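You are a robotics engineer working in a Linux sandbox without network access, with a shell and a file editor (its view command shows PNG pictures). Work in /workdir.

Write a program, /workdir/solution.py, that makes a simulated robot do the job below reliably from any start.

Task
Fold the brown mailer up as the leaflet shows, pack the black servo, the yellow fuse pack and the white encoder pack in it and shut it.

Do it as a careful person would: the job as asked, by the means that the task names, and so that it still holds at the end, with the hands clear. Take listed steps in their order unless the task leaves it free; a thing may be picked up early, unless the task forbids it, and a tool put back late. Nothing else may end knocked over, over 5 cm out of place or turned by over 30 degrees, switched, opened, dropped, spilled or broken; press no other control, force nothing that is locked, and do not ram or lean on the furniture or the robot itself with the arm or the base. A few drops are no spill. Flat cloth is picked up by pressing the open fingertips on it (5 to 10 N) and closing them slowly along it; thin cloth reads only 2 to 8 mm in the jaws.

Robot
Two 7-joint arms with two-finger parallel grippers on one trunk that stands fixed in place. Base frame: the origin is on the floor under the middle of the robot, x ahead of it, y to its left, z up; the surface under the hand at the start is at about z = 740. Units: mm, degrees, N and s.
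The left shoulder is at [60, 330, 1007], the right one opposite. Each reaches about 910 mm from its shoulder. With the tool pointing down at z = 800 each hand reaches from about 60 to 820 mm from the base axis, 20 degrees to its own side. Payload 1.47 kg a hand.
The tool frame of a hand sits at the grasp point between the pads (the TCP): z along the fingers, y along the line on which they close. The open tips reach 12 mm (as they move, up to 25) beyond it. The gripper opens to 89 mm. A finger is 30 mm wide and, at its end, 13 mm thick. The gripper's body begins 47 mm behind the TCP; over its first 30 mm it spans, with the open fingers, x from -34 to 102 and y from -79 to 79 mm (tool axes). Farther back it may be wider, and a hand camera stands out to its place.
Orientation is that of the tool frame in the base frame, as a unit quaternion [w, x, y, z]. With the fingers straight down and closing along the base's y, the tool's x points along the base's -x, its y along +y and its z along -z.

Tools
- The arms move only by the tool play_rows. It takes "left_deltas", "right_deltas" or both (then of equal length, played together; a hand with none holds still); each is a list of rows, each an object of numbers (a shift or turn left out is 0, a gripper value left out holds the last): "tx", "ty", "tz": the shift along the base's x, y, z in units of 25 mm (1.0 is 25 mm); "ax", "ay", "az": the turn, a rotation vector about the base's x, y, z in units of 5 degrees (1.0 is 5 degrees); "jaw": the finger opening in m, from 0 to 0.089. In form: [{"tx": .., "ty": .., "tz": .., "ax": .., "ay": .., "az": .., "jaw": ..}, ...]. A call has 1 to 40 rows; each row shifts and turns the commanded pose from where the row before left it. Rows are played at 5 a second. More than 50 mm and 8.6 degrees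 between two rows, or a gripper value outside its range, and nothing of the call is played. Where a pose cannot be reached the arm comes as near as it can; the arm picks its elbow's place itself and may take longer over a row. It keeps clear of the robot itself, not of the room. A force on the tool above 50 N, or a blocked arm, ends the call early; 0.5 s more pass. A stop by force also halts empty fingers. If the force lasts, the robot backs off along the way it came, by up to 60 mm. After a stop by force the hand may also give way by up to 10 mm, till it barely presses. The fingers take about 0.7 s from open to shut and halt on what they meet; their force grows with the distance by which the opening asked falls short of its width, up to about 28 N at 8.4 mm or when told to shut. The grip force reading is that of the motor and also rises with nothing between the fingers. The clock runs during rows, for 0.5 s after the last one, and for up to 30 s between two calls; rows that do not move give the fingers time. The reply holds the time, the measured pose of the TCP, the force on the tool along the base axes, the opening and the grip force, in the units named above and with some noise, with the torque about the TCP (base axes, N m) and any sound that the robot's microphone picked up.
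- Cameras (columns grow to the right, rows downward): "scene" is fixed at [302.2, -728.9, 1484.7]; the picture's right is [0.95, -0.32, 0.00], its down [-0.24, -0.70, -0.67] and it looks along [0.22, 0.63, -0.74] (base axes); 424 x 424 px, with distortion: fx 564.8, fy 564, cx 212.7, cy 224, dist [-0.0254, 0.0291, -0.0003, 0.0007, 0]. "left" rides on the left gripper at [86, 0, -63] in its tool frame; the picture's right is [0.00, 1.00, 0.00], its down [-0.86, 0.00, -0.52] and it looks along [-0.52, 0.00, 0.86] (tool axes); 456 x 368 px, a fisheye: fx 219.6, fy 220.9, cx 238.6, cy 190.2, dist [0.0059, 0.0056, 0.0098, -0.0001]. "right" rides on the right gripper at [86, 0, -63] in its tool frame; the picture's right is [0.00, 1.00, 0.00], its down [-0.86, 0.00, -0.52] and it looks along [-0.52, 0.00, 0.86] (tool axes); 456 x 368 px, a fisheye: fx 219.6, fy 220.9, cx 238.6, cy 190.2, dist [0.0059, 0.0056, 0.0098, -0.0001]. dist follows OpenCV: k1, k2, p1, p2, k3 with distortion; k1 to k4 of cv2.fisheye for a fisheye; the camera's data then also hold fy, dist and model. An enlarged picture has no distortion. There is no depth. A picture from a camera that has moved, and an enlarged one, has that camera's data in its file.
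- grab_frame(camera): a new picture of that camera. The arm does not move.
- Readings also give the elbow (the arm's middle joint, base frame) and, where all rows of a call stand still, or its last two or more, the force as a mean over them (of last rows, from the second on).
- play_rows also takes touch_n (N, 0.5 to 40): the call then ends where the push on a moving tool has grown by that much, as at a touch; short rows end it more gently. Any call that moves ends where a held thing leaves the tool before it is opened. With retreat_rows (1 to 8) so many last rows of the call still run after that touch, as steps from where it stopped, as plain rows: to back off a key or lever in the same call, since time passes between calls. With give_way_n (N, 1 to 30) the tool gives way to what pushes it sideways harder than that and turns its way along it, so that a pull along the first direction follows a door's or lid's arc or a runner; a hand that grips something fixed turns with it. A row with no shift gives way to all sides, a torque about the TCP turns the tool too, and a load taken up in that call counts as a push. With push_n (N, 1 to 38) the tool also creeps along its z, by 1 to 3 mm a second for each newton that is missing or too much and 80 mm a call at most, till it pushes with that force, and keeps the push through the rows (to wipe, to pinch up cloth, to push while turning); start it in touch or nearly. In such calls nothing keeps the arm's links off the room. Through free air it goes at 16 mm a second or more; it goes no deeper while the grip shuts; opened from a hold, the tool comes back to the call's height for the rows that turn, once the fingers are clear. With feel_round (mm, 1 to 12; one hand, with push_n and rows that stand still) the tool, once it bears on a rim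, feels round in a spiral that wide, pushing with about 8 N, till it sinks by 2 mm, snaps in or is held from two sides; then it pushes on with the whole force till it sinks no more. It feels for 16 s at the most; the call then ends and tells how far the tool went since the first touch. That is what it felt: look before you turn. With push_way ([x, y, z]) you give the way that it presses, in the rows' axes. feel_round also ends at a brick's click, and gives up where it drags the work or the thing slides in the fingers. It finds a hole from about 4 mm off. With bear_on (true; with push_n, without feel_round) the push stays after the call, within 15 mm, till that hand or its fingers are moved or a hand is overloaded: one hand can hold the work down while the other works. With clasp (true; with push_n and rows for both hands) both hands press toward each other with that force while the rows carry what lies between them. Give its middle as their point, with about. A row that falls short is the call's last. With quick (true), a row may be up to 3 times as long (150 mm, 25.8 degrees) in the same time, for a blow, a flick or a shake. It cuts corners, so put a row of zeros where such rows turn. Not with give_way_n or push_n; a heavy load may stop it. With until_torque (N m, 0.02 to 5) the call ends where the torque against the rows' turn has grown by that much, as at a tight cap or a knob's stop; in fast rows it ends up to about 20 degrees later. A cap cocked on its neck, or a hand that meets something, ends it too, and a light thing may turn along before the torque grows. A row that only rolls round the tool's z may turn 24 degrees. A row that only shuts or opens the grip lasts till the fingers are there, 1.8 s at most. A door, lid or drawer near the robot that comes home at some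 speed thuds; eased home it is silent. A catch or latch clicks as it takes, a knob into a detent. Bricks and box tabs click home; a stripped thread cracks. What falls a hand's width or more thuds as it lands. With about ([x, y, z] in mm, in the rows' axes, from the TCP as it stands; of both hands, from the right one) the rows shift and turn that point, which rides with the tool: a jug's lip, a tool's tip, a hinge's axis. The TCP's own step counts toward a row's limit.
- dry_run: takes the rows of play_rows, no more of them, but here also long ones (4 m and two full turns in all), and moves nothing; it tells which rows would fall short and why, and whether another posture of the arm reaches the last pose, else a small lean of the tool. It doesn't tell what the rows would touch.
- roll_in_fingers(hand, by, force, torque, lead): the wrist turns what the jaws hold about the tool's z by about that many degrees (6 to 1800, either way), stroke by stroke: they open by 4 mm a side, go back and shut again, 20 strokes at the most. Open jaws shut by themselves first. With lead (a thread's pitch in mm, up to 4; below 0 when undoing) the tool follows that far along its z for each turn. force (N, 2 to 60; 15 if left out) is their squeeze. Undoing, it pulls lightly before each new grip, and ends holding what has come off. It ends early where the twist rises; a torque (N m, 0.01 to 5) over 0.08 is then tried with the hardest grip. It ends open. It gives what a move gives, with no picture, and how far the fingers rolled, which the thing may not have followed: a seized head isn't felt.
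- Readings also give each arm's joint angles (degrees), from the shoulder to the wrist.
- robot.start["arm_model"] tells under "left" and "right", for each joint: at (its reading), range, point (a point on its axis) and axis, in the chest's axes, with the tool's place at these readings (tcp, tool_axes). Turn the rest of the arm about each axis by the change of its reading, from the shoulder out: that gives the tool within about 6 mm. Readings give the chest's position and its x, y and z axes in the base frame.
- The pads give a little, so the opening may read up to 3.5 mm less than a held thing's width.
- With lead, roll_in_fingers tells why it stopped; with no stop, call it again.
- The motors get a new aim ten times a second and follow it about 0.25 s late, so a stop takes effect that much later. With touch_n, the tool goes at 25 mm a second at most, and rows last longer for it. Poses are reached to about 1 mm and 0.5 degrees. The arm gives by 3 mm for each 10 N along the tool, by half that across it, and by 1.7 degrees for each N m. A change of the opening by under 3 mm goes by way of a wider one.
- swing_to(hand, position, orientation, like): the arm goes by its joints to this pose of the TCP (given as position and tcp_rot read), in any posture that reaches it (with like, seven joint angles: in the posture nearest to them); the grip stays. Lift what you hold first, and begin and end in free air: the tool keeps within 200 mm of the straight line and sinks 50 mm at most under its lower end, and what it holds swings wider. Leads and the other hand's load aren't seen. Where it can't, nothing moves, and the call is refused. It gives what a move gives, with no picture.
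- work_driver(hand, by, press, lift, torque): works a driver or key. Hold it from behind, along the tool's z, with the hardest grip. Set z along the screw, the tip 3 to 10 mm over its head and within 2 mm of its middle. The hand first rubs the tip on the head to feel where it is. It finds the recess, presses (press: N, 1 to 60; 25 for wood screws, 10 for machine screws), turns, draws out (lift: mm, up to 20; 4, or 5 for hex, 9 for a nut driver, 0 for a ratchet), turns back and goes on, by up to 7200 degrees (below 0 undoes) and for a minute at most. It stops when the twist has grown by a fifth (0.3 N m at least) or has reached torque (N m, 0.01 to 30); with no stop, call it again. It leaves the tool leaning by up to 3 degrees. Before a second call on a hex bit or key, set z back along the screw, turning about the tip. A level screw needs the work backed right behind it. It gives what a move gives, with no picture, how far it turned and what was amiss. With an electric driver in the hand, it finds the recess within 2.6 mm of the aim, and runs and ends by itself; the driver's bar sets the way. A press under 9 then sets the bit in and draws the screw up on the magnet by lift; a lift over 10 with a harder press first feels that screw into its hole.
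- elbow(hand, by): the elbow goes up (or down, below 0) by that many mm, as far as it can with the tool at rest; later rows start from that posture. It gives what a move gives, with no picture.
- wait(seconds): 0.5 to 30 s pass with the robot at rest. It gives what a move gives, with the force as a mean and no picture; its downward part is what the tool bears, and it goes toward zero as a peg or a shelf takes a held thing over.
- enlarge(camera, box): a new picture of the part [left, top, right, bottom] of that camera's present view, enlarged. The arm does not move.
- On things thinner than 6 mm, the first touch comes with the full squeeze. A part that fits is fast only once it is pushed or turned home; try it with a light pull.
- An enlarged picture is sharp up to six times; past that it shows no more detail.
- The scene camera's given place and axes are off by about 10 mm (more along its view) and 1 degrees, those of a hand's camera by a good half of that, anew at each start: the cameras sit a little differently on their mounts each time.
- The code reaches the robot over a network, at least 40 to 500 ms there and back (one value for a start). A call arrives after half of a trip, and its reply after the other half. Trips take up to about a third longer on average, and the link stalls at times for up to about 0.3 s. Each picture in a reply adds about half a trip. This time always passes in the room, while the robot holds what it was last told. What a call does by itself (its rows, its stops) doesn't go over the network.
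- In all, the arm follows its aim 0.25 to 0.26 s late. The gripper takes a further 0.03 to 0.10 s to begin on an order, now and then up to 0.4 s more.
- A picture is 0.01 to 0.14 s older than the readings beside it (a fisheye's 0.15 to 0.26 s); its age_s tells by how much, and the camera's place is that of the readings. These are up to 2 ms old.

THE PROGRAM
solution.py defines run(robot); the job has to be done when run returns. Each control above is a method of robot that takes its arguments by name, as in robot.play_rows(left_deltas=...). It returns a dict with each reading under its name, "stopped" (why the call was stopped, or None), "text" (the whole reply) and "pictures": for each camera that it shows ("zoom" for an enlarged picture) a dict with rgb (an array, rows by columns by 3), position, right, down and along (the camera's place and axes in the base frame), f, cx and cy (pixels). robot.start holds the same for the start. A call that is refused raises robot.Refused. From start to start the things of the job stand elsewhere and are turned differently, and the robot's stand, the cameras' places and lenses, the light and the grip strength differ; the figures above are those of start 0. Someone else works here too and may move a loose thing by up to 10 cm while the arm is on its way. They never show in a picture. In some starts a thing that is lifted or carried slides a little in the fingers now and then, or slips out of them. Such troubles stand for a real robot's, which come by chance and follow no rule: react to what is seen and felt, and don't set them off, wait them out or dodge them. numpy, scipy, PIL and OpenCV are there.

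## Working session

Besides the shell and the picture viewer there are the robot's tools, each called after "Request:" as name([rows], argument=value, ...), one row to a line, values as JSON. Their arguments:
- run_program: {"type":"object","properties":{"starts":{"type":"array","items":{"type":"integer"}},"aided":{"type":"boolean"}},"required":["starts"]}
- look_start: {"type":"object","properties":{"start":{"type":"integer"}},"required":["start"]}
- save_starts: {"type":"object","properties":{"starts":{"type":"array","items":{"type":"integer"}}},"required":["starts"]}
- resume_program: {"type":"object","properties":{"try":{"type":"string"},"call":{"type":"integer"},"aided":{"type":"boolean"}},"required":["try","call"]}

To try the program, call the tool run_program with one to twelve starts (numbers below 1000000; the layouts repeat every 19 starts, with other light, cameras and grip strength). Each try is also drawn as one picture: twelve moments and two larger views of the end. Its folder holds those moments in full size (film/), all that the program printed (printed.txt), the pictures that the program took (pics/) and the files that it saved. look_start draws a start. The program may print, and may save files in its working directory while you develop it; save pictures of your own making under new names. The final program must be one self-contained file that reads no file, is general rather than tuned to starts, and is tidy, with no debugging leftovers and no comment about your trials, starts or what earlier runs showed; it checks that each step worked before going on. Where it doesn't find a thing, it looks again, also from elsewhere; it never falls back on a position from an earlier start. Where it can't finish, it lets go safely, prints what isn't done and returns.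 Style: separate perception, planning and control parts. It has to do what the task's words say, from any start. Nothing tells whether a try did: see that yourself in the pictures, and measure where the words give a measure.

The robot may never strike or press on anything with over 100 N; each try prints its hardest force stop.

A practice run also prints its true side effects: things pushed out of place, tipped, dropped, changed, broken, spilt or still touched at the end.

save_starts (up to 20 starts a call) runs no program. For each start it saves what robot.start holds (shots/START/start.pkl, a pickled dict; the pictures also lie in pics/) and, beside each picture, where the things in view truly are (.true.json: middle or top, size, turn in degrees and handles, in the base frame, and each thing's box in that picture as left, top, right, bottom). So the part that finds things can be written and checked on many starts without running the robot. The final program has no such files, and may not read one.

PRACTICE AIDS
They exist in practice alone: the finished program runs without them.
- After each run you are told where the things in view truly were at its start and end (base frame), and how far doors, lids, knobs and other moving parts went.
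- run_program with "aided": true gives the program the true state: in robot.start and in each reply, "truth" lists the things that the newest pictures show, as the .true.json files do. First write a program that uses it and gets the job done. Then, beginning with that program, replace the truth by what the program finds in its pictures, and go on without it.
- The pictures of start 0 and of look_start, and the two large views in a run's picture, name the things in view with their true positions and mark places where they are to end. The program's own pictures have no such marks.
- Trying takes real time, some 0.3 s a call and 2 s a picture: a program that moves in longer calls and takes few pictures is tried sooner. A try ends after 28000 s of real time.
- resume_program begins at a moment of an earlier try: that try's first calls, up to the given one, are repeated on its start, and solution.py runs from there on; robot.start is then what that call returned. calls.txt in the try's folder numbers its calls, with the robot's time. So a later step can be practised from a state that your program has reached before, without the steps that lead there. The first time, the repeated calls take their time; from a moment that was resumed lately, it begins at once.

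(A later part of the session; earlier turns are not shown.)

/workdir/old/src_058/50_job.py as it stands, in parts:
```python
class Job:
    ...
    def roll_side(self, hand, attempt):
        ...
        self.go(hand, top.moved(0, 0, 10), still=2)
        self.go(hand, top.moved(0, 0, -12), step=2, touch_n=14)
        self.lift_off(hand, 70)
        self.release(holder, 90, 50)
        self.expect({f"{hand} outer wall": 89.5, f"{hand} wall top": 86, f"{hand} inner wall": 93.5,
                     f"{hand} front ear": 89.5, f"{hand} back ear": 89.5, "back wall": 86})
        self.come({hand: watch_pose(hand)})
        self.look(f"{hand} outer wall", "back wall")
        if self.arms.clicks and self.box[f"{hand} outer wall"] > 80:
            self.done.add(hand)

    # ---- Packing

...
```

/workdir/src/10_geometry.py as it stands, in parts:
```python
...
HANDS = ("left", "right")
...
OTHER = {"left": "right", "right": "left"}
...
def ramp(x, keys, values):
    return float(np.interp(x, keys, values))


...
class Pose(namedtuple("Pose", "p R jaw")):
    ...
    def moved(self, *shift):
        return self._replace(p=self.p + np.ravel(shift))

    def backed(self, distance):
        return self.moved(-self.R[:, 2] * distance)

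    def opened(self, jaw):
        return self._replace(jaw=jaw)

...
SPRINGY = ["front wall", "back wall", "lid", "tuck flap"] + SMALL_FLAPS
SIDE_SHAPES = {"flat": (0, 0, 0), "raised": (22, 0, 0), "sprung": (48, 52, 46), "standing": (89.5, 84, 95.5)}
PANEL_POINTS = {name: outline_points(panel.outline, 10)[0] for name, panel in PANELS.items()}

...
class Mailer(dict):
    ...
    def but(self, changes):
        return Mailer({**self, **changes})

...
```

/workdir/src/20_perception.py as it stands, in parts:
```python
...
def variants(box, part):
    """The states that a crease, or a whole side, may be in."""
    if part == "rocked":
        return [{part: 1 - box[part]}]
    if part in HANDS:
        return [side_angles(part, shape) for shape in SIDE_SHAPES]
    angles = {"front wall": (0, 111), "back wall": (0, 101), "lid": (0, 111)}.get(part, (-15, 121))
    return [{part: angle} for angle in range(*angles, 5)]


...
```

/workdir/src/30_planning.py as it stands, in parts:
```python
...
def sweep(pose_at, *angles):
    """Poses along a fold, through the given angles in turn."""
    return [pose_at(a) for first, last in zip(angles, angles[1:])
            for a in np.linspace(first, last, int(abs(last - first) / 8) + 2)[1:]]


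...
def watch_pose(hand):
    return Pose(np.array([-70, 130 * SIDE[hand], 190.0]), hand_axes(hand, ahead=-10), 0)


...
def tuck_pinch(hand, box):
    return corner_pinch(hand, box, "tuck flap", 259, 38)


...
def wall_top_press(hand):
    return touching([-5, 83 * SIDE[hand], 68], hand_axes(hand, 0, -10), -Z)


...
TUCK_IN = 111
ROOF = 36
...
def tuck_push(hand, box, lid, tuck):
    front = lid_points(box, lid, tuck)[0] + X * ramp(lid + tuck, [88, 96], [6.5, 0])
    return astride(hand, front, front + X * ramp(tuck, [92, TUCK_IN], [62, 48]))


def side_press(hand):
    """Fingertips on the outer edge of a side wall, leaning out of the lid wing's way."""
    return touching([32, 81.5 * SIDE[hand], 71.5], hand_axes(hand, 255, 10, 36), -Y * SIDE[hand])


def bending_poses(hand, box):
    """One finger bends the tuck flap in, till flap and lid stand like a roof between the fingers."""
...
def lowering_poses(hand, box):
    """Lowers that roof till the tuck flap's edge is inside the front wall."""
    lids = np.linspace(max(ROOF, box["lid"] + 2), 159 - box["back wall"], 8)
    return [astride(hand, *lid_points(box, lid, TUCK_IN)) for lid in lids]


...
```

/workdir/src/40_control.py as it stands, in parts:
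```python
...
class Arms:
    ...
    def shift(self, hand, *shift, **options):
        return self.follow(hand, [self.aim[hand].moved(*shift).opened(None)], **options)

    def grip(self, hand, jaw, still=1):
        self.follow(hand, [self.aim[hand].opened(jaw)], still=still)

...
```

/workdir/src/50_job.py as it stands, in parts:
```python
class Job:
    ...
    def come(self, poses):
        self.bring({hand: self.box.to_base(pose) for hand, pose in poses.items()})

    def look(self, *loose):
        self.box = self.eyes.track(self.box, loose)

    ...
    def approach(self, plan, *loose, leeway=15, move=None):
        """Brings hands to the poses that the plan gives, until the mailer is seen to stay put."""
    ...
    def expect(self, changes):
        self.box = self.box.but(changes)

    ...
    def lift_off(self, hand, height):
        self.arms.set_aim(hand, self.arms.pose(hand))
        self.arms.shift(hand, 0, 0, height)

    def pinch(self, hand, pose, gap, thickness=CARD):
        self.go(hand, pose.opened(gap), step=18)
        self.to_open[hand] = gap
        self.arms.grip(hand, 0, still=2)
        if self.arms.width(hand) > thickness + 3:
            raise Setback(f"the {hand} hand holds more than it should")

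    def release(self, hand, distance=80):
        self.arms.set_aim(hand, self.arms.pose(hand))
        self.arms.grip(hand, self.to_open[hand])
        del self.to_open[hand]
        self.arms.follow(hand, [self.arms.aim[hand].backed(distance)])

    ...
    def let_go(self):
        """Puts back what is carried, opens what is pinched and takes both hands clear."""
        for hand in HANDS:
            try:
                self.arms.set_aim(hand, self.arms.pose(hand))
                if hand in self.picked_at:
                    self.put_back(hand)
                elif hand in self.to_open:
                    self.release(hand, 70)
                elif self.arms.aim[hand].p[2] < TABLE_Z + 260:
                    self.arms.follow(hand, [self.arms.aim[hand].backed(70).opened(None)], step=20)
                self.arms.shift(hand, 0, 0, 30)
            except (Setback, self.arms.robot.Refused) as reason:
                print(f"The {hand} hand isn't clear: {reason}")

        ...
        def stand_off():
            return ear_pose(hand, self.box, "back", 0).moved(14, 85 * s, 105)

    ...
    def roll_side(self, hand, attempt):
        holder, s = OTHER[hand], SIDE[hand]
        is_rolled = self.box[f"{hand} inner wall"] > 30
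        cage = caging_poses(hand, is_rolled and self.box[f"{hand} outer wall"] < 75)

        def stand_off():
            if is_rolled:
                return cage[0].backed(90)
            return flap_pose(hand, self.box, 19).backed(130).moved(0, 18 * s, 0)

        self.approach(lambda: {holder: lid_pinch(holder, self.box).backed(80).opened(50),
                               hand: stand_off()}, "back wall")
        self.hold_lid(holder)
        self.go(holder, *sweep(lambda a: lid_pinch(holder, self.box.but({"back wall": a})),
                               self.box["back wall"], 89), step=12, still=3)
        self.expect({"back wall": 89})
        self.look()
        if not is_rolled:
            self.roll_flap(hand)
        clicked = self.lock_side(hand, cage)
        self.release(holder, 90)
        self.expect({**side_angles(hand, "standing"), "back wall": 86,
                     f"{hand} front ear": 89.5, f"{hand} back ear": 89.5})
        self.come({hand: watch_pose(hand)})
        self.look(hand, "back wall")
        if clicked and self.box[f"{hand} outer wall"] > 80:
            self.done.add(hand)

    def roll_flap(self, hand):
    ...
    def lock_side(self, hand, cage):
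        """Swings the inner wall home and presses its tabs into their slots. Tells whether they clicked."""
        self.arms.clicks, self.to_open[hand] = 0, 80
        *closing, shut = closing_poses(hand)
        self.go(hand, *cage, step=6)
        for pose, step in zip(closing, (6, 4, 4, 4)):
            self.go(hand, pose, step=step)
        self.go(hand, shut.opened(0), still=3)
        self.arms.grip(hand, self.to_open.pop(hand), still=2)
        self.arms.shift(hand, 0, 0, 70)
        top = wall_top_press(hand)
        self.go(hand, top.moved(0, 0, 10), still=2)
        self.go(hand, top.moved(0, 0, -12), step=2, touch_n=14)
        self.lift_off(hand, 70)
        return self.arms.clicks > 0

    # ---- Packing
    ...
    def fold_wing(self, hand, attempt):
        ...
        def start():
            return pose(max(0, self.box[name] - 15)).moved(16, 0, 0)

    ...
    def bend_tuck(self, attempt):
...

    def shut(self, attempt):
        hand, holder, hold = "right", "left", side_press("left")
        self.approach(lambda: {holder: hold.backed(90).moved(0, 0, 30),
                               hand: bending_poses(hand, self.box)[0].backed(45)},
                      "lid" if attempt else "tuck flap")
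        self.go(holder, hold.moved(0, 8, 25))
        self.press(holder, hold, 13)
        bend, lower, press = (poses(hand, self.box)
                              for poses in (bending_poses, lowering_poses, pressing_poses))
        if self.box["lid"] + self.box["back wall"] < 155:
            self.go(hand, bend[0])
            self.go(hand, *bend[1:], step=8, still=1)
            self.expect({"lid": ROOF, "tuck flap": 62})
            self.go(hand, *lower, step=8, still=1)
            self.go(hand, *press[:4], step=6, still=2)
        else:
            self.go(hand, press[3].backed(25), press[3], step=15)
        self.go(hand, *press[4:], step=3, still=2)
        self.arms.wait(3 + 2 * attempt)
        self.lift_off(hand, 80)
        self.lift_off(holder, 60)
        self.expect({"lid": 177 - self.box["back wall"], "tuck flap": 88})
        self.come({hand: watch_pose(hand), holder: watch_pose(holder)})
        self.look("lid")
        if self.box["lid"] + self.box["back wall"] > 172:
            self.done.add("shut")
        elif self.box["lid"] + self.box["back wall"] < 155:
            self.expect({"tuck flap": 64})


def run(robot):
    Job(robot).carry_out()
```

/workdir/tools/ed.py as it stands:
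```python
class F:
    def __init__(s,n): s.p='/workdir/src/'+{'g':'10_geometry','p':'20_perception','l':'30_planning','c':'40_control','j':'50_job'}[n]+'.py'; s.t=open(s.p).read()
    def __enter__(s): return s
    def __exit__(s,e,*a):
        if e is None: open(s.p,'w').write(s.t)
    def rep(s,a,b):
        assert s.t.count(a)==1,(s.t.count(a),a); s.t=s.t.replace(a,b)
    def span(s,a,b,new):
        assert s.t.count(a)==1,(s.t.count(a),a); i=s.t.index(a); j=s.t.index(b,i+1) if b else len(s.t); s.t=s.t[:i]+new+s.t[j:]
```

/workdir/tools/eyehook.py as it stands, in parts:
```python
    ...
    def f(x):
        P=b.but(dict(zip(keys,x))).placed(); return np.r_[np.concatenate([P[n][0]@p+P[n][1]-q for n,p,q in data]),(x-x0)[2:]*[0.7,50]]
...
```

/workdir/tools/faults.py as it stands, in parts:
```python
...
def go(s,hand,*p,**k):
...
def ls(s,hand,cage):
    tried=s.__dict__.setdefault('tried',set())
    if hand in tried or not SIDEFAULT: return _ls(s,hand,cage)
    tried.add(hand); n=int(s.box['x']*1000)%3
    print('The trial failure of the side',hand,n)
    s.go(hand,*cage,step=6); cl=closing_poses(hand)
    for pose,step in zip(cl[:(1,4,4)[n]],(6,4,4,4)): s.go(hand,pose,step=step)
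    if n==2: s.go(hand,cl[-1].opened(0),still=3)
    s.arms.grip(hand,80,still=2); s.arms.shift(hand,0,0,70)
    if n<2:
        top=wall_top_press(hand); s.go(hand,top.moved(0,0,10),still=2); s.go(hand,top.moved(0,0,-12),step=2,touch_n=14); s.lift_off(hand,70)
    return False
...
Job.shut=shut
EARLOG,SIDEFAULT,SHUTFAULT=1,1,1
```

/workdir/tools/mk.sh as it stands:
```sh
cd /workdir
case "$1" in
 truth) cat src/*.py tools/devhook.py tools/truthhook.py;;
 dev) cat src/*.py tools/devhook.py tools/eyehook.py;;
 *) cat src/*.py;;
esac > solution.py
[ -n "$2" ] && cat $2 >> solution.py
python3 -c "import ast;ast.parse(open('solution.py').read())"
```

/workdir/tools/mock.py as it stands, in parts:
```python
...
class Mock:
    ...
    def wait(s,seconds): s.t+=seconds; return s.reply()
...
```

```bash
cd /workdir; grep -c "held thing" runs/058_start2[0137]/log.txt; cat > tmp/e.py <<'E'
exec(open('/workdir/tools/ed.py').read())
with F('g') as f:
    f.span('SIDE_SHAPES = ','PANEL_POINTS = ','''SIDE_SHAPES = {"flat": (0, 0, 0), "raised": (22, 0, 0), "bent": (46, 30, 0), "sprung": (48, 52, 46),
               "standing": (89.5, 84, 95.5)}
''')
with F('p') as f:
    f.rep('''(0, 101), "lid": (0, 111)}''','''(0, 101)}''')
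with F('j') as f:
    f.rep('''        clicked = self.lock_side(hand, cage)
''','''        self.lock_side(hand, cage)
''')
    f.rep('''        if clicked and self.box[f"{hand} outer wall"] > 80:
            self.done.add(hand)
''','''        if self.arms.clicks and self.box[f"{hand} outer wall"] > 80:
            self.done.add(hand)
            self.arms.clicks = 0
''')
    f.rep(''' into their slots. Tells whether they clicked."""
        self.arms.clicks, self.to_open[hand] = 0, 80
''',''' into their slots."""
        self.to_open[hand] = 80
''')
    f.rep('''        self.arms.shift(hand, 0, 0, 70)
        top = wall_top_press(hand)
        self.go(hand, top.moved(0, 0, 10), still=2)
''','''        self.arms.shift(hand, 0, 0, 115)
        self.arms.grip(hand, 0)
        top = wall_top_press(hand)
        self.go(hand, top.moved(0, 0, 10), step=20, still=2)
''')
    f.rep('''        self.lift_off(hand, 70)
        return self.arms.clicks > 0
''','''        self.lift_off(hand, 80)
''')
    f.rep("self.release(hand, 70)\n                elif","self.release(hand, 110)\n                elif")
    f.span('    def shut(self','def run(robot)','''    def hold_down(self, holder, stand_off, *loose):
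        """One hand presses on a side wall, while the other waits at the pose that stand_off gives."""
        hold = side_press(holder)
        self.approach(lambda: {holder: hold.backed(90).moved(0, 0, 30), OTHER[holder]: stand_off()}, *loose)
        self.go(holder, hold.moved(0, 8, 25))
        self.press(holder, hold, 13)

    def reopen(self, attempt):
        """Stands a lid that has sprung half open upright again, and mends its flaps."""
        hand, holder = "right", "left"

        def pose(angle):
            return tuck_pinch(hand, self.box.but({"lid": angle, "tuck flap": 35}))

        self.hold_down(holder, lambda: pose(self.box["lid"]).backed(80).opened(70), "lid")
        self.pinch(hand, pose(self.box["lid"]), 70)
        self.go(hand, *sweep(pose, self.box["lid"], -40), step=15, still=15)
        self.go(hand, *sweep(pose, -40, 5), step=15, still=1)
        self.release(hand)
        self.lift_off(holder, 60)
        self.expect({"lid": 5, "tuck flap": 50})
        self.come({side: watch_pose(side) for side in HANDS})
        self.look("lid", "tuck flap", *[f"{side} lid wing" for side in HANDS])
        for side in HANDS:
            if self.box[f"{side} lid wing"] < 70:
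                self.fold_wing(side, attempt)
        if self.box["tuck flap"] < 35:
            self.bend_tuck(attempt)

    def shut(self, attempt):
        hand, holder = "right", "left"

        def gap():
            return 180 - self.box["lid"] - self.box["back wall"]

        if 25 < gap() < 70:
            self.reopen(attempt)
        self.hold_down(holder, lambda: bending_poses(hand, self.box)[0].backed(45),
                       "tuck flap" if gap() > 25 else "lid")
        bend, lower, press = (poses(hand, self.box)
                              for poses in (bending_poses, lowering_poses, pressing_poses))
        if gap() > 25:
            self.go(hand, bend[0])
            self.go(hand, *bend[1:], step=8, still=1)
            self.expect({"lid": ROOF, "tuck flap": 55})
            self.go(hand, *lower, step=8, still=1)
            self.go(hand, *press[:4], step=6, still=2)
        else:
            self.go(hand, press[3].backed(25), press[3], step=15)
        self.go(hand, *press[4:], step=3, still=2)
        self.arms.wait(3 + 2 * attempt)
        self.lift_off(hand, 80)
        self.lift_off(holder, 60)
        self.expect({"lid": 177 - self.box["back wall"], "tuck flap": 88})
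        self.come({side: watch_pose(side) for side in HANDS})
        self.look("lid")
        if gap() < 8:
            self.done.add("shut")
        elif gap() > 25:
            self.expect({"tuck flap": 50})


''')
E
python3 tmp/e.py;  python3 - <<'E'
s=open('/workdir/tools/faults.py').read()
s=s.replace("n=int(s.box['x']*1000)%3","n=(0,1,1,0,2)[int(s.box['x']*1000)%5]").replace("s.arms.shift(hand,0,0,70)","s.arms.shift(hand,0,0,115); s.arms.grip(hand,0)").replace("top.moved(0,0,10),still=2","top.moved(0,0,10),step=20,still=2").replace("s.lift_off(hand,70)","s.lift_off(hand,80)")
s=s.replace("EARLOG,SIDEFAULT,SHUTFAULT=1,1,1","EARLOG,SIDEFAULT,SHUTFAULT=0,1,1").replace("if hand in tried or not SIDEFAULT","if hand in tried or not SIDEFAULT or hand=='left' or s.arms.robot.start['left_position'][1]*10%2<0.5")
open('/workdir/tools/faults.py','w').write(s)
E
sed -i "s/ or s.arms.robot.start\['left_position'\]\[1\]\*10%2<0.5/ or int(s.box['y']*1000)%3==0/" tools/faults.py; sed -n '/^def bending_poses/,/^def lowering/p' src/30_planning.py; sh tools/mk.sh dev tools/faults.py; timeout 500 python3 tools/mock.py 0 7 2>&1 | tail -4 | cut -c1-150
```

```text
runs/058_start20/log.txt:5
runs/058_start21/log.txt:4
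runs/058_start23/log.txt:3
runs/058_start27/log.txt:3
def bending_poses(hand, box):
    """One finger bends the tuck flap in, till flap and lid stand like a roof between the fingers."""
    ahead = max(0, box["lid"] + 2 - ROOF)
    lid, tuck, hinge = box["lid"] + 1 - ahead, box["tuck flap"], box.spot("lid", 119, 0, CARD / 2)[0]
    keys = [0, 16, 60, 90]
    lids, tucks = [lid, lid, lid + (ROOF - lid) / 4, ROOF], [tuck - 16, tuck, 90, TUCK_IN]
    return [tuck_push(hand, box, ramp(k, keys, lids), ramp(k, keys, tucks)).turned(turn(-Y, ahead), hinge)
            for k in np.linspace(0, 90, 16)]


def lowering_poses(hand, box):
The mailer is folded, packed and shut.
edge 428 at [(523, -20), (523, -20), (508, -20)] t 575 calls 250 pics 81
  raise the front wall         hands      -16  self.go(hand, *sweep(pose, 130, peak), step=2.5, still=3)
  pack the yellow fuse pack    l box      -13  grasp = self.pick(hand, name, lambda thing: grasps(
```

```bash
cd /workdir; cat > tmp/e.py <<'E'
exec(open('/workdir/tools/ed.py').read())
with F('l') as f:
    f.span('''    ahead = max(0, box["lid"]''','def lowering_poses','''    lid, tuck, keys = box["lid"] + 1, box["tuck flap"], [0, 16, 60, 90]
    lids, tucks = [lid, lid, lid + (ROOF - lid) / 4, ROOF], [tuck - 16, tuck, 90, TUCK_IN]
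    return [tuck_push(hand, box, ramp(k, keys, lids), ramp(k, keys, tucks)) for k in np.linspace(0, 90, 16)]


''')
    f.rep('''np.linspace(max(ROOF, box["lid"] + 2), 159''','''np.linspace(ROOF, 159''')
E
python3 tmp/e.py; sh tools/mk.sh dev tools/faults.py; timeout 500 python3 tools/mock.py 0 3 2>&1 | tail -3 | cut -c1-150
```

```text
The mailer is folded, packed and shut.
edge 278 at [(373, -40), (443, -40), (470, -40)] t 586 calls 259 pics 83
  raise the front wall         hands      -16  self.go(hand, *sweep(pose, 130, peak), step=2.5, still=3)
```

Request:
run_program(starts=[26,35,38,40,42,43], aided=true)

```text
start 26: the program ran to its end; ended at 1350 s after 673 calls; force stops 0; side effects: none; picture: runs/061_start26/film.png
truly, at the start (base frame, mm): brown mailer middle [554.0, -49.0, 741.0], turned -102.0 degrees; black servo middle [540.0, 223.0, 750.0], turned -98.0 degrees; brown mailer inside top [558.0, -50.0, 743.0], turned -102.0 degrees; yellow fuse pack middle [662.0, 222.0, 748.0], turned 168.0 degrees; white encoder pack middle [507.0, -340.0, 749.0], turned -96.0 degrees; brown mailer right back ear middle [616.0, -174.0, 741.0], turned to 0.0 degrees (shut 90.0, open 0.0); brown mailer right inner wall middle [515.0, -234.0, 741.0], turned to 0.0 degrees (shut 90.0, open 0.0); brown mailer right wall top middle [522.0, -201.0, 741.0], turned to 0.0 degrees (shut 90.0, open 0.0); brown mailer right lid wing middle [705.0, -183.0, 741.0], turned to 0.0 degrees (shut 90.0, open 0.0); brown mailer right outer wall middle [529.0, -166.0, 741.0], turned to -0.0 degrees (shut 90.0, open 0.0); brown mailer back wall middle [640.0, -67.0, 741.0], turned to -0.0 degrees (shut 90.0, open 0.0); brown mailer right front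 ear middle [447.0, -139.0, 741.0], turned to -0.0 degrees (shut 90.0, open 0.0); brown mailer lid middle [725.0, -85.0, 741.0], turned to -0.0 degrees (shut 90.0, open 0.0); brown mailer left front ear middle [492.0, 76.0, 741.0], turned to -0.0 degrees (shut 90.0, open 0.0); brown mailer left inner wall middle [593.0, 136.0, 741.0], turned to 0.0 degrees (shut 90.0, open 0.0); brown mailer left wall top middle [586.0, 103.0, 741.0], turned to 0.0 degrees (shut 90.0, open 0.0)
truly, at the end (base frame, mm): brown mailer middle [543.0, -45.0, 741.0], turned -86.0 degrees; black servo middle [576.0, -80.0, 753.0], turned 169.0 degrees; brown mailer inside top [547.0, -45.0, 743.0], turned -86.0 degrees; yellow fuse pack middle [578.0, -14.0, 751.0], turned 94.0 degrees; white encoder pack middle [539.0, -20.0, 752.0], turned 94.0 degrees; brown mailer tuck flap middle [494.0, -49.0, 880.0], turned to 26.0 degrees (shut 90.0, open 0.0); brown mailer right lid wing middle [554.0, -121.0, 821.0], turned to 89.7 degrees (shut 90.0, open 0.0); brown mailer left lid wing middle [543.0, 31.0, 821.0], turned to 93.2 degrees (shut 90.0, open 0.0); brown mailer left wall top middle [537.0, 40.0, 805.0], turned to 84.9 degrees (shut 90.0, open 0.0); brown mailer right wall top middle [550.0, -130.0, 805.0], turned to 81.8 degrees (shut 90.0, open 0.0); brown mailer lid middle [563.0, -43.0, 839.0], turned to 56.4 degrees (shut 90.0, open 0.0); brown mailer left front ear middle [503.0, 37.0, 774.0], turned to 89.5 degrees (shut 90.0, open 0.0); brown mailer left outer wall middle [537.0, 43.0, 773.0], turned to 89.5 degrees (shut 90.0, open 0.0); brown mailer right inner wall middle [550.0, -126.0, 774.0], turned to 97.5 degrees (shut 90.0, open 0.0); brown mailer left inner wall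 middle [537.0, 36.0, 774.0], turned to 94.4 degrees (shut 90.0, open 0.0); brown mailer right outer wall middle [550.0, -133.0, 773.0], turned to 89.6 degrees (shut 90.0, open 0.0)
truly, parts that move: brown mailer right back ear turns from 90 (shut) to 0 (open) degrees: 0 at the start, -0.5 to 160.1 on the way, 89.5 at the end; brown mailer right inner wall turns from 90 (shut) to 0 (open) degrees: 0 at the start, 0 to 109.2 on the way, 97.5 at the end; brown mailer right wall top turns from 90 (shut) to 0 (open) degrees: 0 at the start, 0 to 98.1 on the way, 81.8 at the end; brown mailer right lid wing turns from 90 (shut) to 0 (open) degrees: 0 at the start, 0 to 165.2 on the way, 89.7 at the end; brown mailer right outer wall turns from 90 (shut) to 0 (open) degrees: -0 at the start, -0 to 90.4 on the way, 89.6 at the end; brown mailer back wall turns from 90 (shut) to 0 (open) degrees: -0 at the start, -0 to 91.2 on the way, 84.5 at the end; brown mailer right front ear turns from 90 (shut) to 0 (open) degrees: -0 at the start, -25.5 to 163.7 on the way, 89.5 at the end; brown mailer lid turns from 90 (shut) to 0 (open) degrees: -0 at the start, -38.9 to 95.1 on the way, 56.4 at the end
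Setback while trying to raise the back wall: the right hand fell short
The trial failure of the side
The attempt to roll the right side in didn't take.
The trial failure of the lid
The attempt to shut the lid didn't take.
The attempt to shut the lid didn't take.
The attempt to shut the lid didn't take.
The attempt to shut the lid didn't take.
Stopped: couldn't shut the lid. Not done: shut the lid

start 35: the program ran to its end; ended at 1160 s after 529 calls; force stops 0; side effects: none; picture: runs/061_start35/film.png
truly, at the start (base frame, mm): brown mailer middle [470.0, -2.0, 741.0], turned -73.0 degrees; black servo middle [423.0, 255.0, 750.0], turned -151.0 degrees; brown mailer inside top [474.0, -1.0, 743.0], turned -73.0 degrees; yellow fuse pack middle [505.0, 242.0, 748.0], turned 174.0 degrees; white encoder pack middle [513.0, -372.0, 749.0], turned 179.0 degrees; brown mailer right inner wall middle [527.0, -182.0, 741.0], turned to 0.0 degrees (shut 90.0, open 0.0); brown mailer right wall top middle [516.0, -150.0, 741.0], turned to 0.0 degrees (shut 90.0, open 0.0); brown mailer right outer wall middle [506.0, -116.0, 741.0], turned to -0.0 degrees (shut 90.0, open 0.0); brown mailer left wall top middle [424.0, 146.0, 741.0], turned to 0.0 degrees (shut 90.0, open 0.0); brown mailer left inner wall middle [413.0, 179.0, 741.0], turned to 0.0 degrees (shut 90.0, open 0.0); brown mailer right front ear middle [420.0, -133.0, 741.0], turned to -0.0 degrees (shut 90.0, open 0.0); brown mailer left outer wall middle [434.0, 113.0, 741.0], turned to -0.0 degrees (shut 90.0, open 0.0); brown mailer right back ear middle [586.0, -81.0, 741.0], turned to 0.0 degrees (shut 90.0, open 0.0); brown mailer left back ear middle [520.0, 129.0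, 741.0], turned to 0.0 degrees (shut 90.0, open 0.0); brown mailer left front ear middle [354.0, 77.0, 741.0], turned to -0.0 degrees (shut 90.0, open 0.0); brown mailer left lid wing middle [607.0, 146.0, 741.0], turned to 0.0 degrees (shut 90.0, open 0.0)
truly, at the end (base frame, mm): brown mailer middle [458.0, -28.0, 741.0], turned -91.0 degrees; black servo middle [458.0, -70.0, 753.0], turned 178.0 degrees; brown mailer inside top [462.0, -28.0, 743.0], turned -91.0 degrees; yellow fuse pack middle [484.0, -1.0, 751.0], turned 89.0 degrees; white encoder pack middle [435.0, -3.0, 752.0], turned -90.0 degrees; brown mailer tuck flap middle [404.0, -27.0, 872.0], turned to 44.8 degrees (shut 90.0, open 0.0); brown mailer right lid wing middle [458.0, -105.0, 822.0], turned to 91.1 degrees (shut 90.0, open 0.0); brown mailer right wall top middle [456.0, -113.0, 805.0], turned to 81.3 degrees (shut 90.0, open 0.0); brown mailer right inner wall middle [456.0, -109.0, 775.0], turned to 98.0 degrees (shut 90.0, open 0.0); brown mailer right outer wall middle [456.0, -117.0, 773.0], turned to 89.6 degrees (shut 90.0, open 0.0); brown mailer front wall middle [400.0, -27.0, 773.0], turned to 87.5 degrees (shut 90.0, open 0.0); brown mailer lid middle [474.0, -28.0, 840.0], turned to 52.1 degrees (shut 90.0, open 0.0); brown mailer left lid wing middle [461.0, 48.0, 822.0], turned to 93.1 degrees (shut 90.0, open 0.0); brown mailer left wall top middle [460.0, 57.0, 805.0], turned to 86.3 degrees (shut 90.0, open 0.0); brown mailer back wall middle [516.0, -29.0, 773.0], turned to 88.2 degrees (shut 90.0, open 0.0); brown mailer left outer wall middle [460.0, 60.0, 773.0], turned to 89.6 degrees (shut 90.0, open 0.0)
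truly, parts that move: brown mailer right inner wall turns from 90 (shut) to 0 (open) degrees: 0 at the start, -0.4 to 109.6 on the way, 98 at the end; brown mailer right wall top turns from 90 (shut) to 0 (open) degrees: 0 at the start, 0 to 98.6 on the way, 81.3 at the end; brown mailer right outer wall turns from 90 (shut) to 0 (open) degrees: -0 at the start, -0 to 90.5 on the way, 89.6 at the end; brown mailer left wall top turns from 90 (shut) to 0 (open) degrees: 0 at the start, -0.2 to 98.3 on the way, 86.3 at the end; brown mailer left inner wall turns from 90 (shut) to 0 (open) degrees: 0 at the start, 0 to 109 on the way, 93.1 at the end; brown mailer right front ear turns from 90 (shut) to 0 (open) degrees: -0 at the start, -27.6 to 166 on the way, 89.5 at the end; brown mailer left outer wall turns from 90 (shut) to 0 (open) degrees: -0 at the start, -0.1 to 90.6 on the way, 89.6 at the end; brown mailer right back ear turns from 90 (shut) to 0 (open) degrees: 0 at the start, -1.2 to 159.8 on the way, 89.5 at the end
Setback while trying to pack the white encoder pack: the white encoder pack isn't in the fingers
The trial failure of the lid
The attempt to shut the lid didn't take.
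Setback while trying to shut the lid: the right hand fell short
The right hand isn't clear: the right hand fell short
Setback while trying to shut the lid: the right hand fell short
The right hand isn't clear: the right hand fell short
Setback while trying to shut the lid: the right hand fell short
The right hand isn't clear: the right hand fell short
The right hand isn't clear: the right hand fell short
Stopped: couldn't shut the lid. Not done: shut the lid

start 38: the program ran to its end; ended at 1144 s after 566 calls; force stops 0; side effects: none; picture: runs/061_start38/film.png
truly, at the start (base frame, mm): brown mailer middle [356.0, -134.0, 741.0], turned -90.0 degrees; black servo middle [473.0, 146.0, 750.0], turned -175.0 degrees; brown mailer inside top [360.0, -134.0, 743.0], turned -90.0 degrees; yellow fuse pack middle [428.0, 229.0, 748.0], turned -87.0 degrees; white encoder pack middle [274.0, -335.0, 749.0], turned 87.0 degrees; brown mailer left inner wall middle [354.0, 55.0, 741.0], turned to 0.0 degrees (shut 90.0, open 0.0); brown mailer left wall top middle [355.0, 21.0, 741.0], turned to 0.0 degrees (shut 90.0, open 0.0); brown mailer left back ear middle [442.0, -23.0, 741.0], turned to 0.0 degrees (shut 90.0, open 0.0); brown mailer left outer wall middle [355.0, -14.0, 741.0], turned to -0.0 degrees (shut 90.0, open 0.0); brown mailer left lid wing middle [530.0, -32.0, 741.0], turned to 0.0 degrees (shut 90.0, open 0.0); brown mailer left front ear middle [268.0, -24.0, 741.0], turned to -0.0 degrees (shut 90.0, open 0.0); brown mailer right outer wall middle [357.0, -254.0, 741.0], turned to -0.0 degrees (shut 90.0, open 0.0); brown mailer right wall top middle [357.0, -289.0, 741.0], turned to 0.0 degrees (shut 90.0,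 open 0.0); brown mailer right back ear middle [444.0, -243.0, 741.0], turned to 0.0 degrees (shut 90.0, open 0.0); brown mailer right inner wall middle [358.0, -323.0, 741.0], turned to 0.0 degrees (shut 90.0, open 0.0); brown mailer back wall middle [444.0, -133.0, 741.0], turned to -0.0 degrees (shut 90.0, open 0.0)
truly, at the end (base frame, mm): brown mailer middle [470.0, -27.0, 741.0], turned -89.0 degrees; yellow fuse pack middle [491.0, 5.0, 751.0], turned -89.0 degrees; white encoder pack middle [446.0, 1.0, 752.0], turned 90.0 degrees; brown mailer tuck flap middle [412.0, -28.0, 868.0], turned to 47.9 degrees (shut 90.0, open 0.0); brown mailer right lid wing middle [468.0, -104.0, 821.0], turned to 90.7 degrees (shut 90.0, open 0.0); brown mailer right front ear middle [438.0, -113.0, 773.0], turned to 89.5 degrees (shut 90.0, open 0.0); brown mailer right wall top middle [471.0, -113.0, 805.0], turned to 85.4 degrees (shut 90.0, open 0.0); brown mailer front wall middle [412.0, -28.0, 773.0], turned to 87.0 degrees (shut 90.0, open 0.0); brown mailer right outer wall middle [471.0, -116.0, 773.0], turned to 89.6 degrees (shut 90.0, open 0.0); brown mailer lid middle [482.0, -27.0, 839.0], turned to 50.5 degrees (shut 90.0, open 0.0); brown mailer left lid wing middle [466.0, 49.0, 821.0], turned to 92.7 degrees (shut 90.0, open 0.0); brown mailer left wall top middle [469.0, 58.0, 805.0], turned to 83.0 degrees (shut 90.0, open 0.0); brown mailer left outer wall middle [468.0, 61.0, 773.0], turned to 89.6 degrees (shut 90.0, open 0.0); brown mailer left inner wall middle [469.0, 54.0, 774.0], turned to 96.3 degrees (shut 90.0, open 0.0); brown mailer back wall middle [526.0, -27.0, 773.0], turned to 90.9 degrees (shut 90.0, open 0.0); mailer leaflet middle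 [800.0, -126.0, 873.0], turned -90.0 degrees
truly, parts that move: brown mailer left inner wall turns from 90 (shut) to 0 (open) degrees: 0 at the start, 0 to 108.8 on the way, 96.3 at the end; brown mailer left wall top turns from 90 (shut) to 0 (open) degrees: 0 at the start, -0.2 to 98.5 on the way, 83 at the end; brown mailer left back ear turns from 90 (shut) to 0 (open) degrees: 0 at the start, -1.4 to 164.7 on the way, 89.5 at the end; brown mailer left outer wall turns from 90 (shut) to 0 (open) degrees: -0 at the start, -0.1 to 90.5 on the way, 89.6 at the end; brown mailer left lid wing turns from 90 (shut) to 0 (open) degrees: 0 at the start, 0 to 163.5 on the way, 92.7 at the end; brown mailer left front ear turns from 90 (shut) to 0 (open) degrees: -0 at the start, -27.9 to 161.6 on the way, 89.5 at the end; brown mailer right outer wall turns from 90 (shut) to 0 (open) degrees: -0 at the start, -0 to 90.5 on the way, 89.6 at the end; brown mailer right wall top turns from 90 (shut) to 0 (open) degrees: 0 at the start, 0 to 98.9 on the way, 85.4 at the end
The trial failure of the side
The attempt to roll the right side in didn't take.
Setback while trying to pack the black servo: the black servo isn't in the fingers
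The trial failure of the lid
The attempt to shut the lid didn't take.
Setback while trying to shut the lid: the right hand fell short
The right hand isn't clear: the right hand fell short
Setback while trying to shut the lid: the right hand fell short
The right hand isn't clear: the right hand fell short
Setback while trying to shut the lid: the right hand fell short
The right hand isn't clear: the right hand fell short
The right hand isn't clear: the right hand fell short
Stopped: couldn't shut the lid. Not done: shut the lid

start 40: the program ran to its end; ended at 788 s after 424 calls; force stops 0; side effects: none; picture: runs/061_start40/film.png
truly, at the start (base frame, mm): brown mailer middle [370.0, 71.0, 741.0], turned -95.0 degrees; black servo middle [630.0, 319.0, 750.0], turned 90.0 degrees; brown mailer inside top [374.0, 71.0, 743.0], turned -95.0 degrees; yellow fuse pack middle [548.0, 302.0, 748.0], turned 38.0 degrees; white encoder pack middle [505.0, -306.0, 749.0], turned -89.0 degrees; brown mailer left inner wall middle [387.0, 260.0, 741.0], turned to 0.0 degrees (shut 90.0, open 0.0); brown mailer left wall top middle [384.0, 226.0, 741.0], turned to 0.0 degrees (shut 90.0, open 0.0); brown mailer right back ear middle [446.0, -46.0, 741.0], turned to 0.0 degrees (shut 90.0, open 0.0); brown mailer left outer wall middle [381.0, 191.0, 741.0], turned to -0.0 degrees (shut 90.0, open 0.0); brown mailer right inner wall middle [352.0, -117.0, 741.0], turned to 0.0 degrees (shut 90.0, open 0.0); brown mailer right wall top middle [355.0, -83.0, 741.0], turned to 0.0 degrees (shut 90.0, open 0.0); brown mailer right outer wall middle [358.0, -48.0, 741.0], turned to -0.0 degrees (shut 90.0, open 0.0); brown mailer left back ear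 middle [466.0, 173.0, 741.0], turned to 0.0 degrees (shut 90.0, open 0.0); brown mailer right lid wing middle [534.0, -45.0, 741.0], turned to 0.0 degrees (shut 90.0, open 0.0); brown mailer left front ear middle [294.0, 189.0, 741.0], turned to -0.0 degrees (shut 90.0, open 0.0); brown mailer left lid wing middle [553.0, 155.0, 741.0], turned to 0.0 degrees (shut 90.0, open 0.0)
truly, at the end (base frame, mm): brown mailer middle [450.0, -5.0, 741.0], turned -91.0 degrees; brown mailer right wall top middle [449.0, -90.0, 805.0], turned to 82.6 degrees (shut 90.0, open 0.0); brown mailer left wall top middle [452.0, 80.0, 805.0], turned to 83.5 degrees (shut 90.0, open 0.0); brown mailer right front ear middle [416.0, -89.0, 773.0], turned to 89.5 degrees (shut 90.0, open 0.0); brown mailer right lid wing middle [448.0, -82.0, 783.0], turned to 89.2 degrees (shut 90.0, open 0.0); brown mailer left front ear middle [419.0, 81.0, 773.0], turned to 89.9 degrees (shut 90.0, open 0.0); brown mailer right outer wall middle [449.0, -93.0, 773.0], turned to 89.6 degrees (shut 90.0, open 0.0); brown mailer right inner wall middle [449.0, -86.0, 774.0], turned to 96.7 degrees (shut 90.0, open 0.0); brown mailer left lid wing middle [451.0, 70.0, 784.0], turned to 95.9 degrees (shut 90.0, open 0.0); brown mailer left outer wall middle [452.0, 84.0, 773.0], turned to 89.6 degrees (shut 90.0, open 0.0); brown mailer left inner wall middle [452.0, 77.0, 774.0], turned to 95.8 degrees (shut 90.0, open 0.0); brown mailer lid middle [451.0, -5.0, 807.0], turned to 86.5 degrees (shut 90.0, open 0.0); brown mailer tuck flap middle [396.0, -4.0, 781.0], turned to 92.5 degrees (shut 90.0, open 0.0); brown mailer front wall middle [392.0, -4.0, 773.0], turned to 86.6 degrees (shut 90.0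, open 0.0)
truly, parts that move: brown mailer left inner wall turns from 90 (shut) to 0 (open) degrees: 0 at the start, 0 to 108.2 on the way, 95.8 at the end; brown mailer left wall top turns from 90 (shut) to 0 (open) degrees: 0 at the start, -0.3 to 98.2 on the way, 83.5 at the end; brown mailer right back ear turns from 90 (shut) to 0 (open) degrees: 0 at the start, 0 to 162 on the way, 89.5 at the end; brown mailer left outer wall turns from 90 (shut) to 0 (open) degrees: -0 at the start, -0.1 to 90.4 on the way, 89.6 at the end; brown mailer right inner wall turns from 90 (shut) to 0 (open) degrees: 0 at the start, -0.1 to 108.8 on the way, 96.7 at the end; brown mailer right wall top turns from 90 (shut) to 0 (open) degrees: 0 at the start, 0 to 99 on the way, 82.6 at the end; brown mailer right outer wall turns from 90 (shut) to 0 (open) degrees: -0 at the start, -0.1 to 90.5 on the way, 89.6 at the end; brown mailer left back ear turns from 90 (shut) to 0 (open) degrees: 0 at the start, -1.3 to 164.7 on the way, 90 at the end
Setback while trying to pack the yellow fuse pack: the yellow fuse pack isn't in the fingers
The trial failure of the lid
The mailer is folded, packed and shut.

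start 42: the program ran to its end; ended at 1043 s after 510 calls; force stops 0; side effects: none; picture: runs/061_start42/film.png
truly, at the start (base frame, mm): brown mailer middle [559.0, -42.0, 741.0], turned -124.0 degrees; black servo middle [548.0, 271.0, 750.0], turned 51.0 degrees; brown mailer inside top [562.0, -44.0, 743.0], turned -124.0 degrees; yellow fuse pack middle [459.0, 298.0, 748.0], turned 174.0 degrees; white encoder pack middle [555.0, -302.0, 749.0], turned 59.0 degrees; brown mailer right inner wall middle [453.0, -199.0, 741.0], turned to 0.0 degrees (shut 90.0, open 0.0); brown mailer right wall top middle [472.0, -170.0, 741.0], turned to 0.0 degrees (shut 90.0, open 0.0); brown mailer right outer wall middle [491.0, -142.0, 741.0], turned to -0.0 degrees (shut 90.0, open 0.0); brown mailer right front ear middle [425.0, -85.0, 741.0], turned to -0.0 degrees (shut 90.0, open 0.0); brown mailer right back ear middle [569.0, -182.0, 741.0], turned to 0.0 degrees (shut 90.0, open 0.0); brown mailer front wall middle [486.0, 7.0, 741.0], turned to 0.0 degrees (shut 90.0, open 0.0); brown mailer left front ear middle [548.0, 97.0, 741.0], turned to -0.0 degrees (shut 90.0, open 0.0); brown mailer back wall middle [632.0, -91.0, 741.0], turned to -0.0 degrees (shut 90.0, open 0.0); brown mailer right lid wing middle [647.0, -223.0, 741.0], turned to 0.0 degrees (shut 90.0, open 0.0); brown mailer left wall top middle [645.0, 86.0, 741.0], turned to 0.0 degrees (shut 90.0, open 0.0); brown mailer left outer wall middle [626.0, 57.0, 741.0], turned to -0.0 degrees (shut 90.0, open 0.0)
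truly, at the end (base frame, mm): brown mailer middle [484.0, -25.0, 741.0], turned -95.0 degrees; black servo middle [481.0, -66.0, 753.0], turned -6.0 degrees; brown mailer inside top [488.0, -26.0, 743.0], turned -95.0 degrees; yellow fuse pack middle [508.0, 2.0, 751.0], turned 85.0 degrees; white encoder pack middle [463.0, 3.0, 752.0], turned 85.0 degrees; brown mailer tuck flap middle [429.0, -21.0, 871.0], turned to 44.0 degrees (shut 90.0, open 0.0); brown mailer right lid wing middle [479.0, -103.0, 821.0], turned to 89.2 degrees (shut 90.0, open 0.0); brown mailer right front ear middle [444.0, -108.0, 773.0], turned to 89.5 degrees (shut 90.0, open 0.0); brown mailer right wall top middle [477.0, -110.0, 805.0], turned to 85.5 degrees (shut 90.0, open 0.0); brown mailer right outer wall middle [477.0, -114.0, 773.0], turned to 89.5 degrees (shut 90.0, open 0.0); brown mailer front wall middle [426.0, -21.0, 773.0], turned to 86.0 degrees (shut 90.0, open 0.0); brown mailer lid middle [500.0, -27.0, 839.0], turned to 52.9 degrees (shut 90.0, open 0.0); brown mailer left lid wing middle [491.0, 51.0, 821.0], turned to 91.2 degrees (shut 90.0, open 0.0); brown mailer left wall top middle [491.0, 60.0, 805.0], turned to 85.0 degrees (shut 90.0, open 0.0); brown mailer left outer wall middle [491.0, 63.0, 773.0], turned to 89.6 degrees (shut 90.0, open 0.0); brown mailer left inner wall middle [491.0, 56.0, 774.0], turned to 94.3 degrees (shut 90.0, open 0.0)
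truly, parts that move: brown mailer right inner wall turns from 90 (shut) to 0 (open) degrees: 0 at the start, -0.2 to 108.7 on the way, 93.8 at the end; brown mailer right wall top turns from 90 (shut) to 0 (open) degrees: 0 at the start, 0 to 98.1 on the way, 85.5 at the end; brown mailer right outer wall turns from 90 (shut) to 0 (open) degrees: -0 at the start, -0 to 90.5 on the way, 89.5 at the end; brown mailer right front ear turns from 90 (shut) to 0 (open) degrees: -0 at the start, -22.4 to 160.9 on the way, 89.5 at the end; brown mailer right back ear turns from 90 (shut) to 0 (open) degrees: 0 at the start, 0 to 161.2 on the way, 89.5 at the end; brown mailer front wall turns from 90 (shut) to 0 (open) degrees: 0 at the start, 0 to 144.6 on the way, 86 at the end; brown mailer left front ear turns from 90 (shut) to 0 (open) degrees: -0 at the start, -22.4 to 166.6 on the way, 89.5 at the end; brown mailer back wall turns from 90 (shut) to 0 (open) degrees: -0 at the start, -0 to 88.4 on the way, 88.3 at the end
The trial failure of the side
The attempt to roll the right side in didn't take.
The trial failure of the lid
The attempt to shut the lid didn't take.
Setback while trying to shut the lid: the right hand fell short
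The right hand isn't clear: the right hand fell short
Setback while trying to shut the lid: the right hand fell short
The right hand isn't clear: the right hand fell short
Setback while trying to shut the lid: the right hand fell short
The right hand isn't clear: the right hand fell short
The right hand isn't clear: the right hand fell short
Stopped: couldn't shut the lid. Not done: shut the lid

start 43: the program ran to its end; ended at 1054 s after 498 calls; force stops 0; side effects: none; picture: runs/061_start43/film.png
truly, at the start (base frame, mm): brown mailer middle [486.0, -107.0, 741.0], turned -77.0 degrees; black servo middle [406.0, 130.0, 750.0], turned -164.0 degrees; brown mailer inside top [490.0, -106.0, 743.0], turned -77.0 degrees; yellow fuse pack middle [581.0, 128.0, 748.0], turned 176.0 degrees; white encoder pack middle [612.0, -467.0, 749.0], turned 2.0 degrees; brown mailer left inner wall middle [444.0, 78.0, 741.0], turned to 0.0 degrees (shut 90.0, open 0.0); brown mailer right front ear middle [425.0, -233.0, 741.0], turned to -0.0 degrees (shut 90.0, open 0.0); brown mailer left wall top middle [452.0, 45.0, 741.0], turned to 0.0 degrees (shut 90.0, open 0.0); brown mailer left outer wall middle [460.0, 11.0, 741.0], turned to -0.0 degrees (shut 90.0, open 0.0); brown mailer front wall middle [400.0, -126.0, 741.0], turned to 0.0 degrees (shut 90.0, open 0.0); brown mailer right outer wall middle [512.0, -224.0, 741.0], turned to -0.0 degrees (shut 90.0, open 0.0); brown mailer right wall top middle [520.0, -258.0, 741.0], turned to 0.0 degrees (shut 90.0, open 0.0); brown mailer left back ear middle [546.0, 20.0, 741.0], turned to 0.0 degrees (shut 90.0, open 0.0); brown mailer right inner wall middle [527.0, -291.0, 741.0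], turned to 0.0 degrees (shut 90.0, open 0.0); brown mailer left front ear middle [377.0, -18.0, 741.0], turned to -0.0 degrees (shut 90.0, open 0.0); brown mailer right back ear middle [595.0, -195.0, 741.0], turned to 0.0 degrees (shut 90.0, open 0.0)
truly, at the end (base frame, mm): brown mailer middle [465.0, -17.0, 741.0], turned -94.0 degrees; black servo middle [463.0, -64.0, 753.0], turned 175.0 degrees; yellow fuse pack middle [502.0, 7.0, 751.0], turned 87.0 degrees; white encoder pack middle [443.0, 13.0, 752.0], turned 86.0 degrees; brown mailer tuck flap middle [410.0, -12.0, 871.0], turned to 44.7 degrees (shut 90.0, open 0.0); brown mailer right lid wing middle [460.0, -92.0, 821.0], turned to 93.0 degrees (shut 90.0, open 0.0); brown mailer right wall top middle [458.0, -102.0, 805.0], turned to 87.6 degrees (shut 90.0, open 0.0); brown mailer right front ear middle [425.0, -99.0, 773.0], turned to 89.5 degrees (shut 90.0, open 0.0); brown mailer right outer wall middle [458.0, -105.0, 773.0], turned to 89.5 degrees (shut 90.0, open 0.0); brown mailer right inner wall middle [459.0, -98.0, 774.0], turned to 91.7 degrees (shut 90.0, open 0.0); brown mailer lid middle [481.0, -18.0, 839.0], turned to 52.6 degrees (shut 90.0, open 0.0); brown mailer front wall middle [406.0, -12.0, 773.0], turned to 86.0 degrees (shut 90.0, open 0.0); brown mailer left lid wing middle [471.0, 58.0, 821.0], turned to 94.6 degrees (shut 90.0, open 0.0); brown mailer back wall middle [522.0, -21.0, 773.0], turned to 88.3 degrees (shut 90.0, open 0.0); brown mailer left wall top middle [471.0, 68.0, 805.0], turned to 83.0 degrees (shut 90.0, open 0.0); brown mailer left inner wall middle [471.0, 65.0, 774.0], turned to 96.3 degrees (shut 90.0, open 0.0)
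truly, parts that move: brown mailer left inner wall turns from 90 (shut) to 0 (open) degrees: 0 at the start, -0.3 to 108.9 on the way, 96.3 at the end; brown mailer right front ear turns from 90 (shut) to 0 (open) degrees: -0 at the start, -25.8 to 163.4 on the way, 89.5 at the end; brown mailer left wall top turns from 90 (shut) to 0 (open) degrees: 0 at the start, -0.3 to 97.9 on the way, 83 at the end; brown mailer left outer wall turns from 90 (shut) to 0 (open) degrees: -0 at the start, -0.1 to 90.5 on the way, 89.6 at the end; brown mailer front wall turns from 90 (shut) to 0 (open) degrees: 0 at the start, 0 to 145.8 on the way, 86 at the end; brown mailer right outer wall turns from 90 (shut) to 0 (open) degrees: -0 at the start, -0 to 90.5 on the way, 89.5 at the end; brown mailer right wall top turns from 90 (shut) to 0 (open) degrees: 0 at the start, 0 to 98.5 on the way, 87.6 at the end; brown mailer left back ear turns from 90 (shut) to 0 (open) degrees: 0 at the start, -5.9 to 166.4 on the way, 89.5 at the end
The trial failure of the side
The attempt to roll the right side in didn't take.
The trial failure of the lid
The attempt to shut the lid didn't take.
Setback while trying to shut the lid: the right hand fell short
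The right hand isn't clear: the right hand fell short
Setback while trying to shut the lid: the right hand fell short
The right hand isn't clear: the right hand fell short
Setback while trying to shut the lid: the right hand fell short
The right hand isn't clear: the right hand fell short
The right hand isn't clear: the right hand fell short
Stopped: couldn't shut the lid. Not done: shut the lid
```

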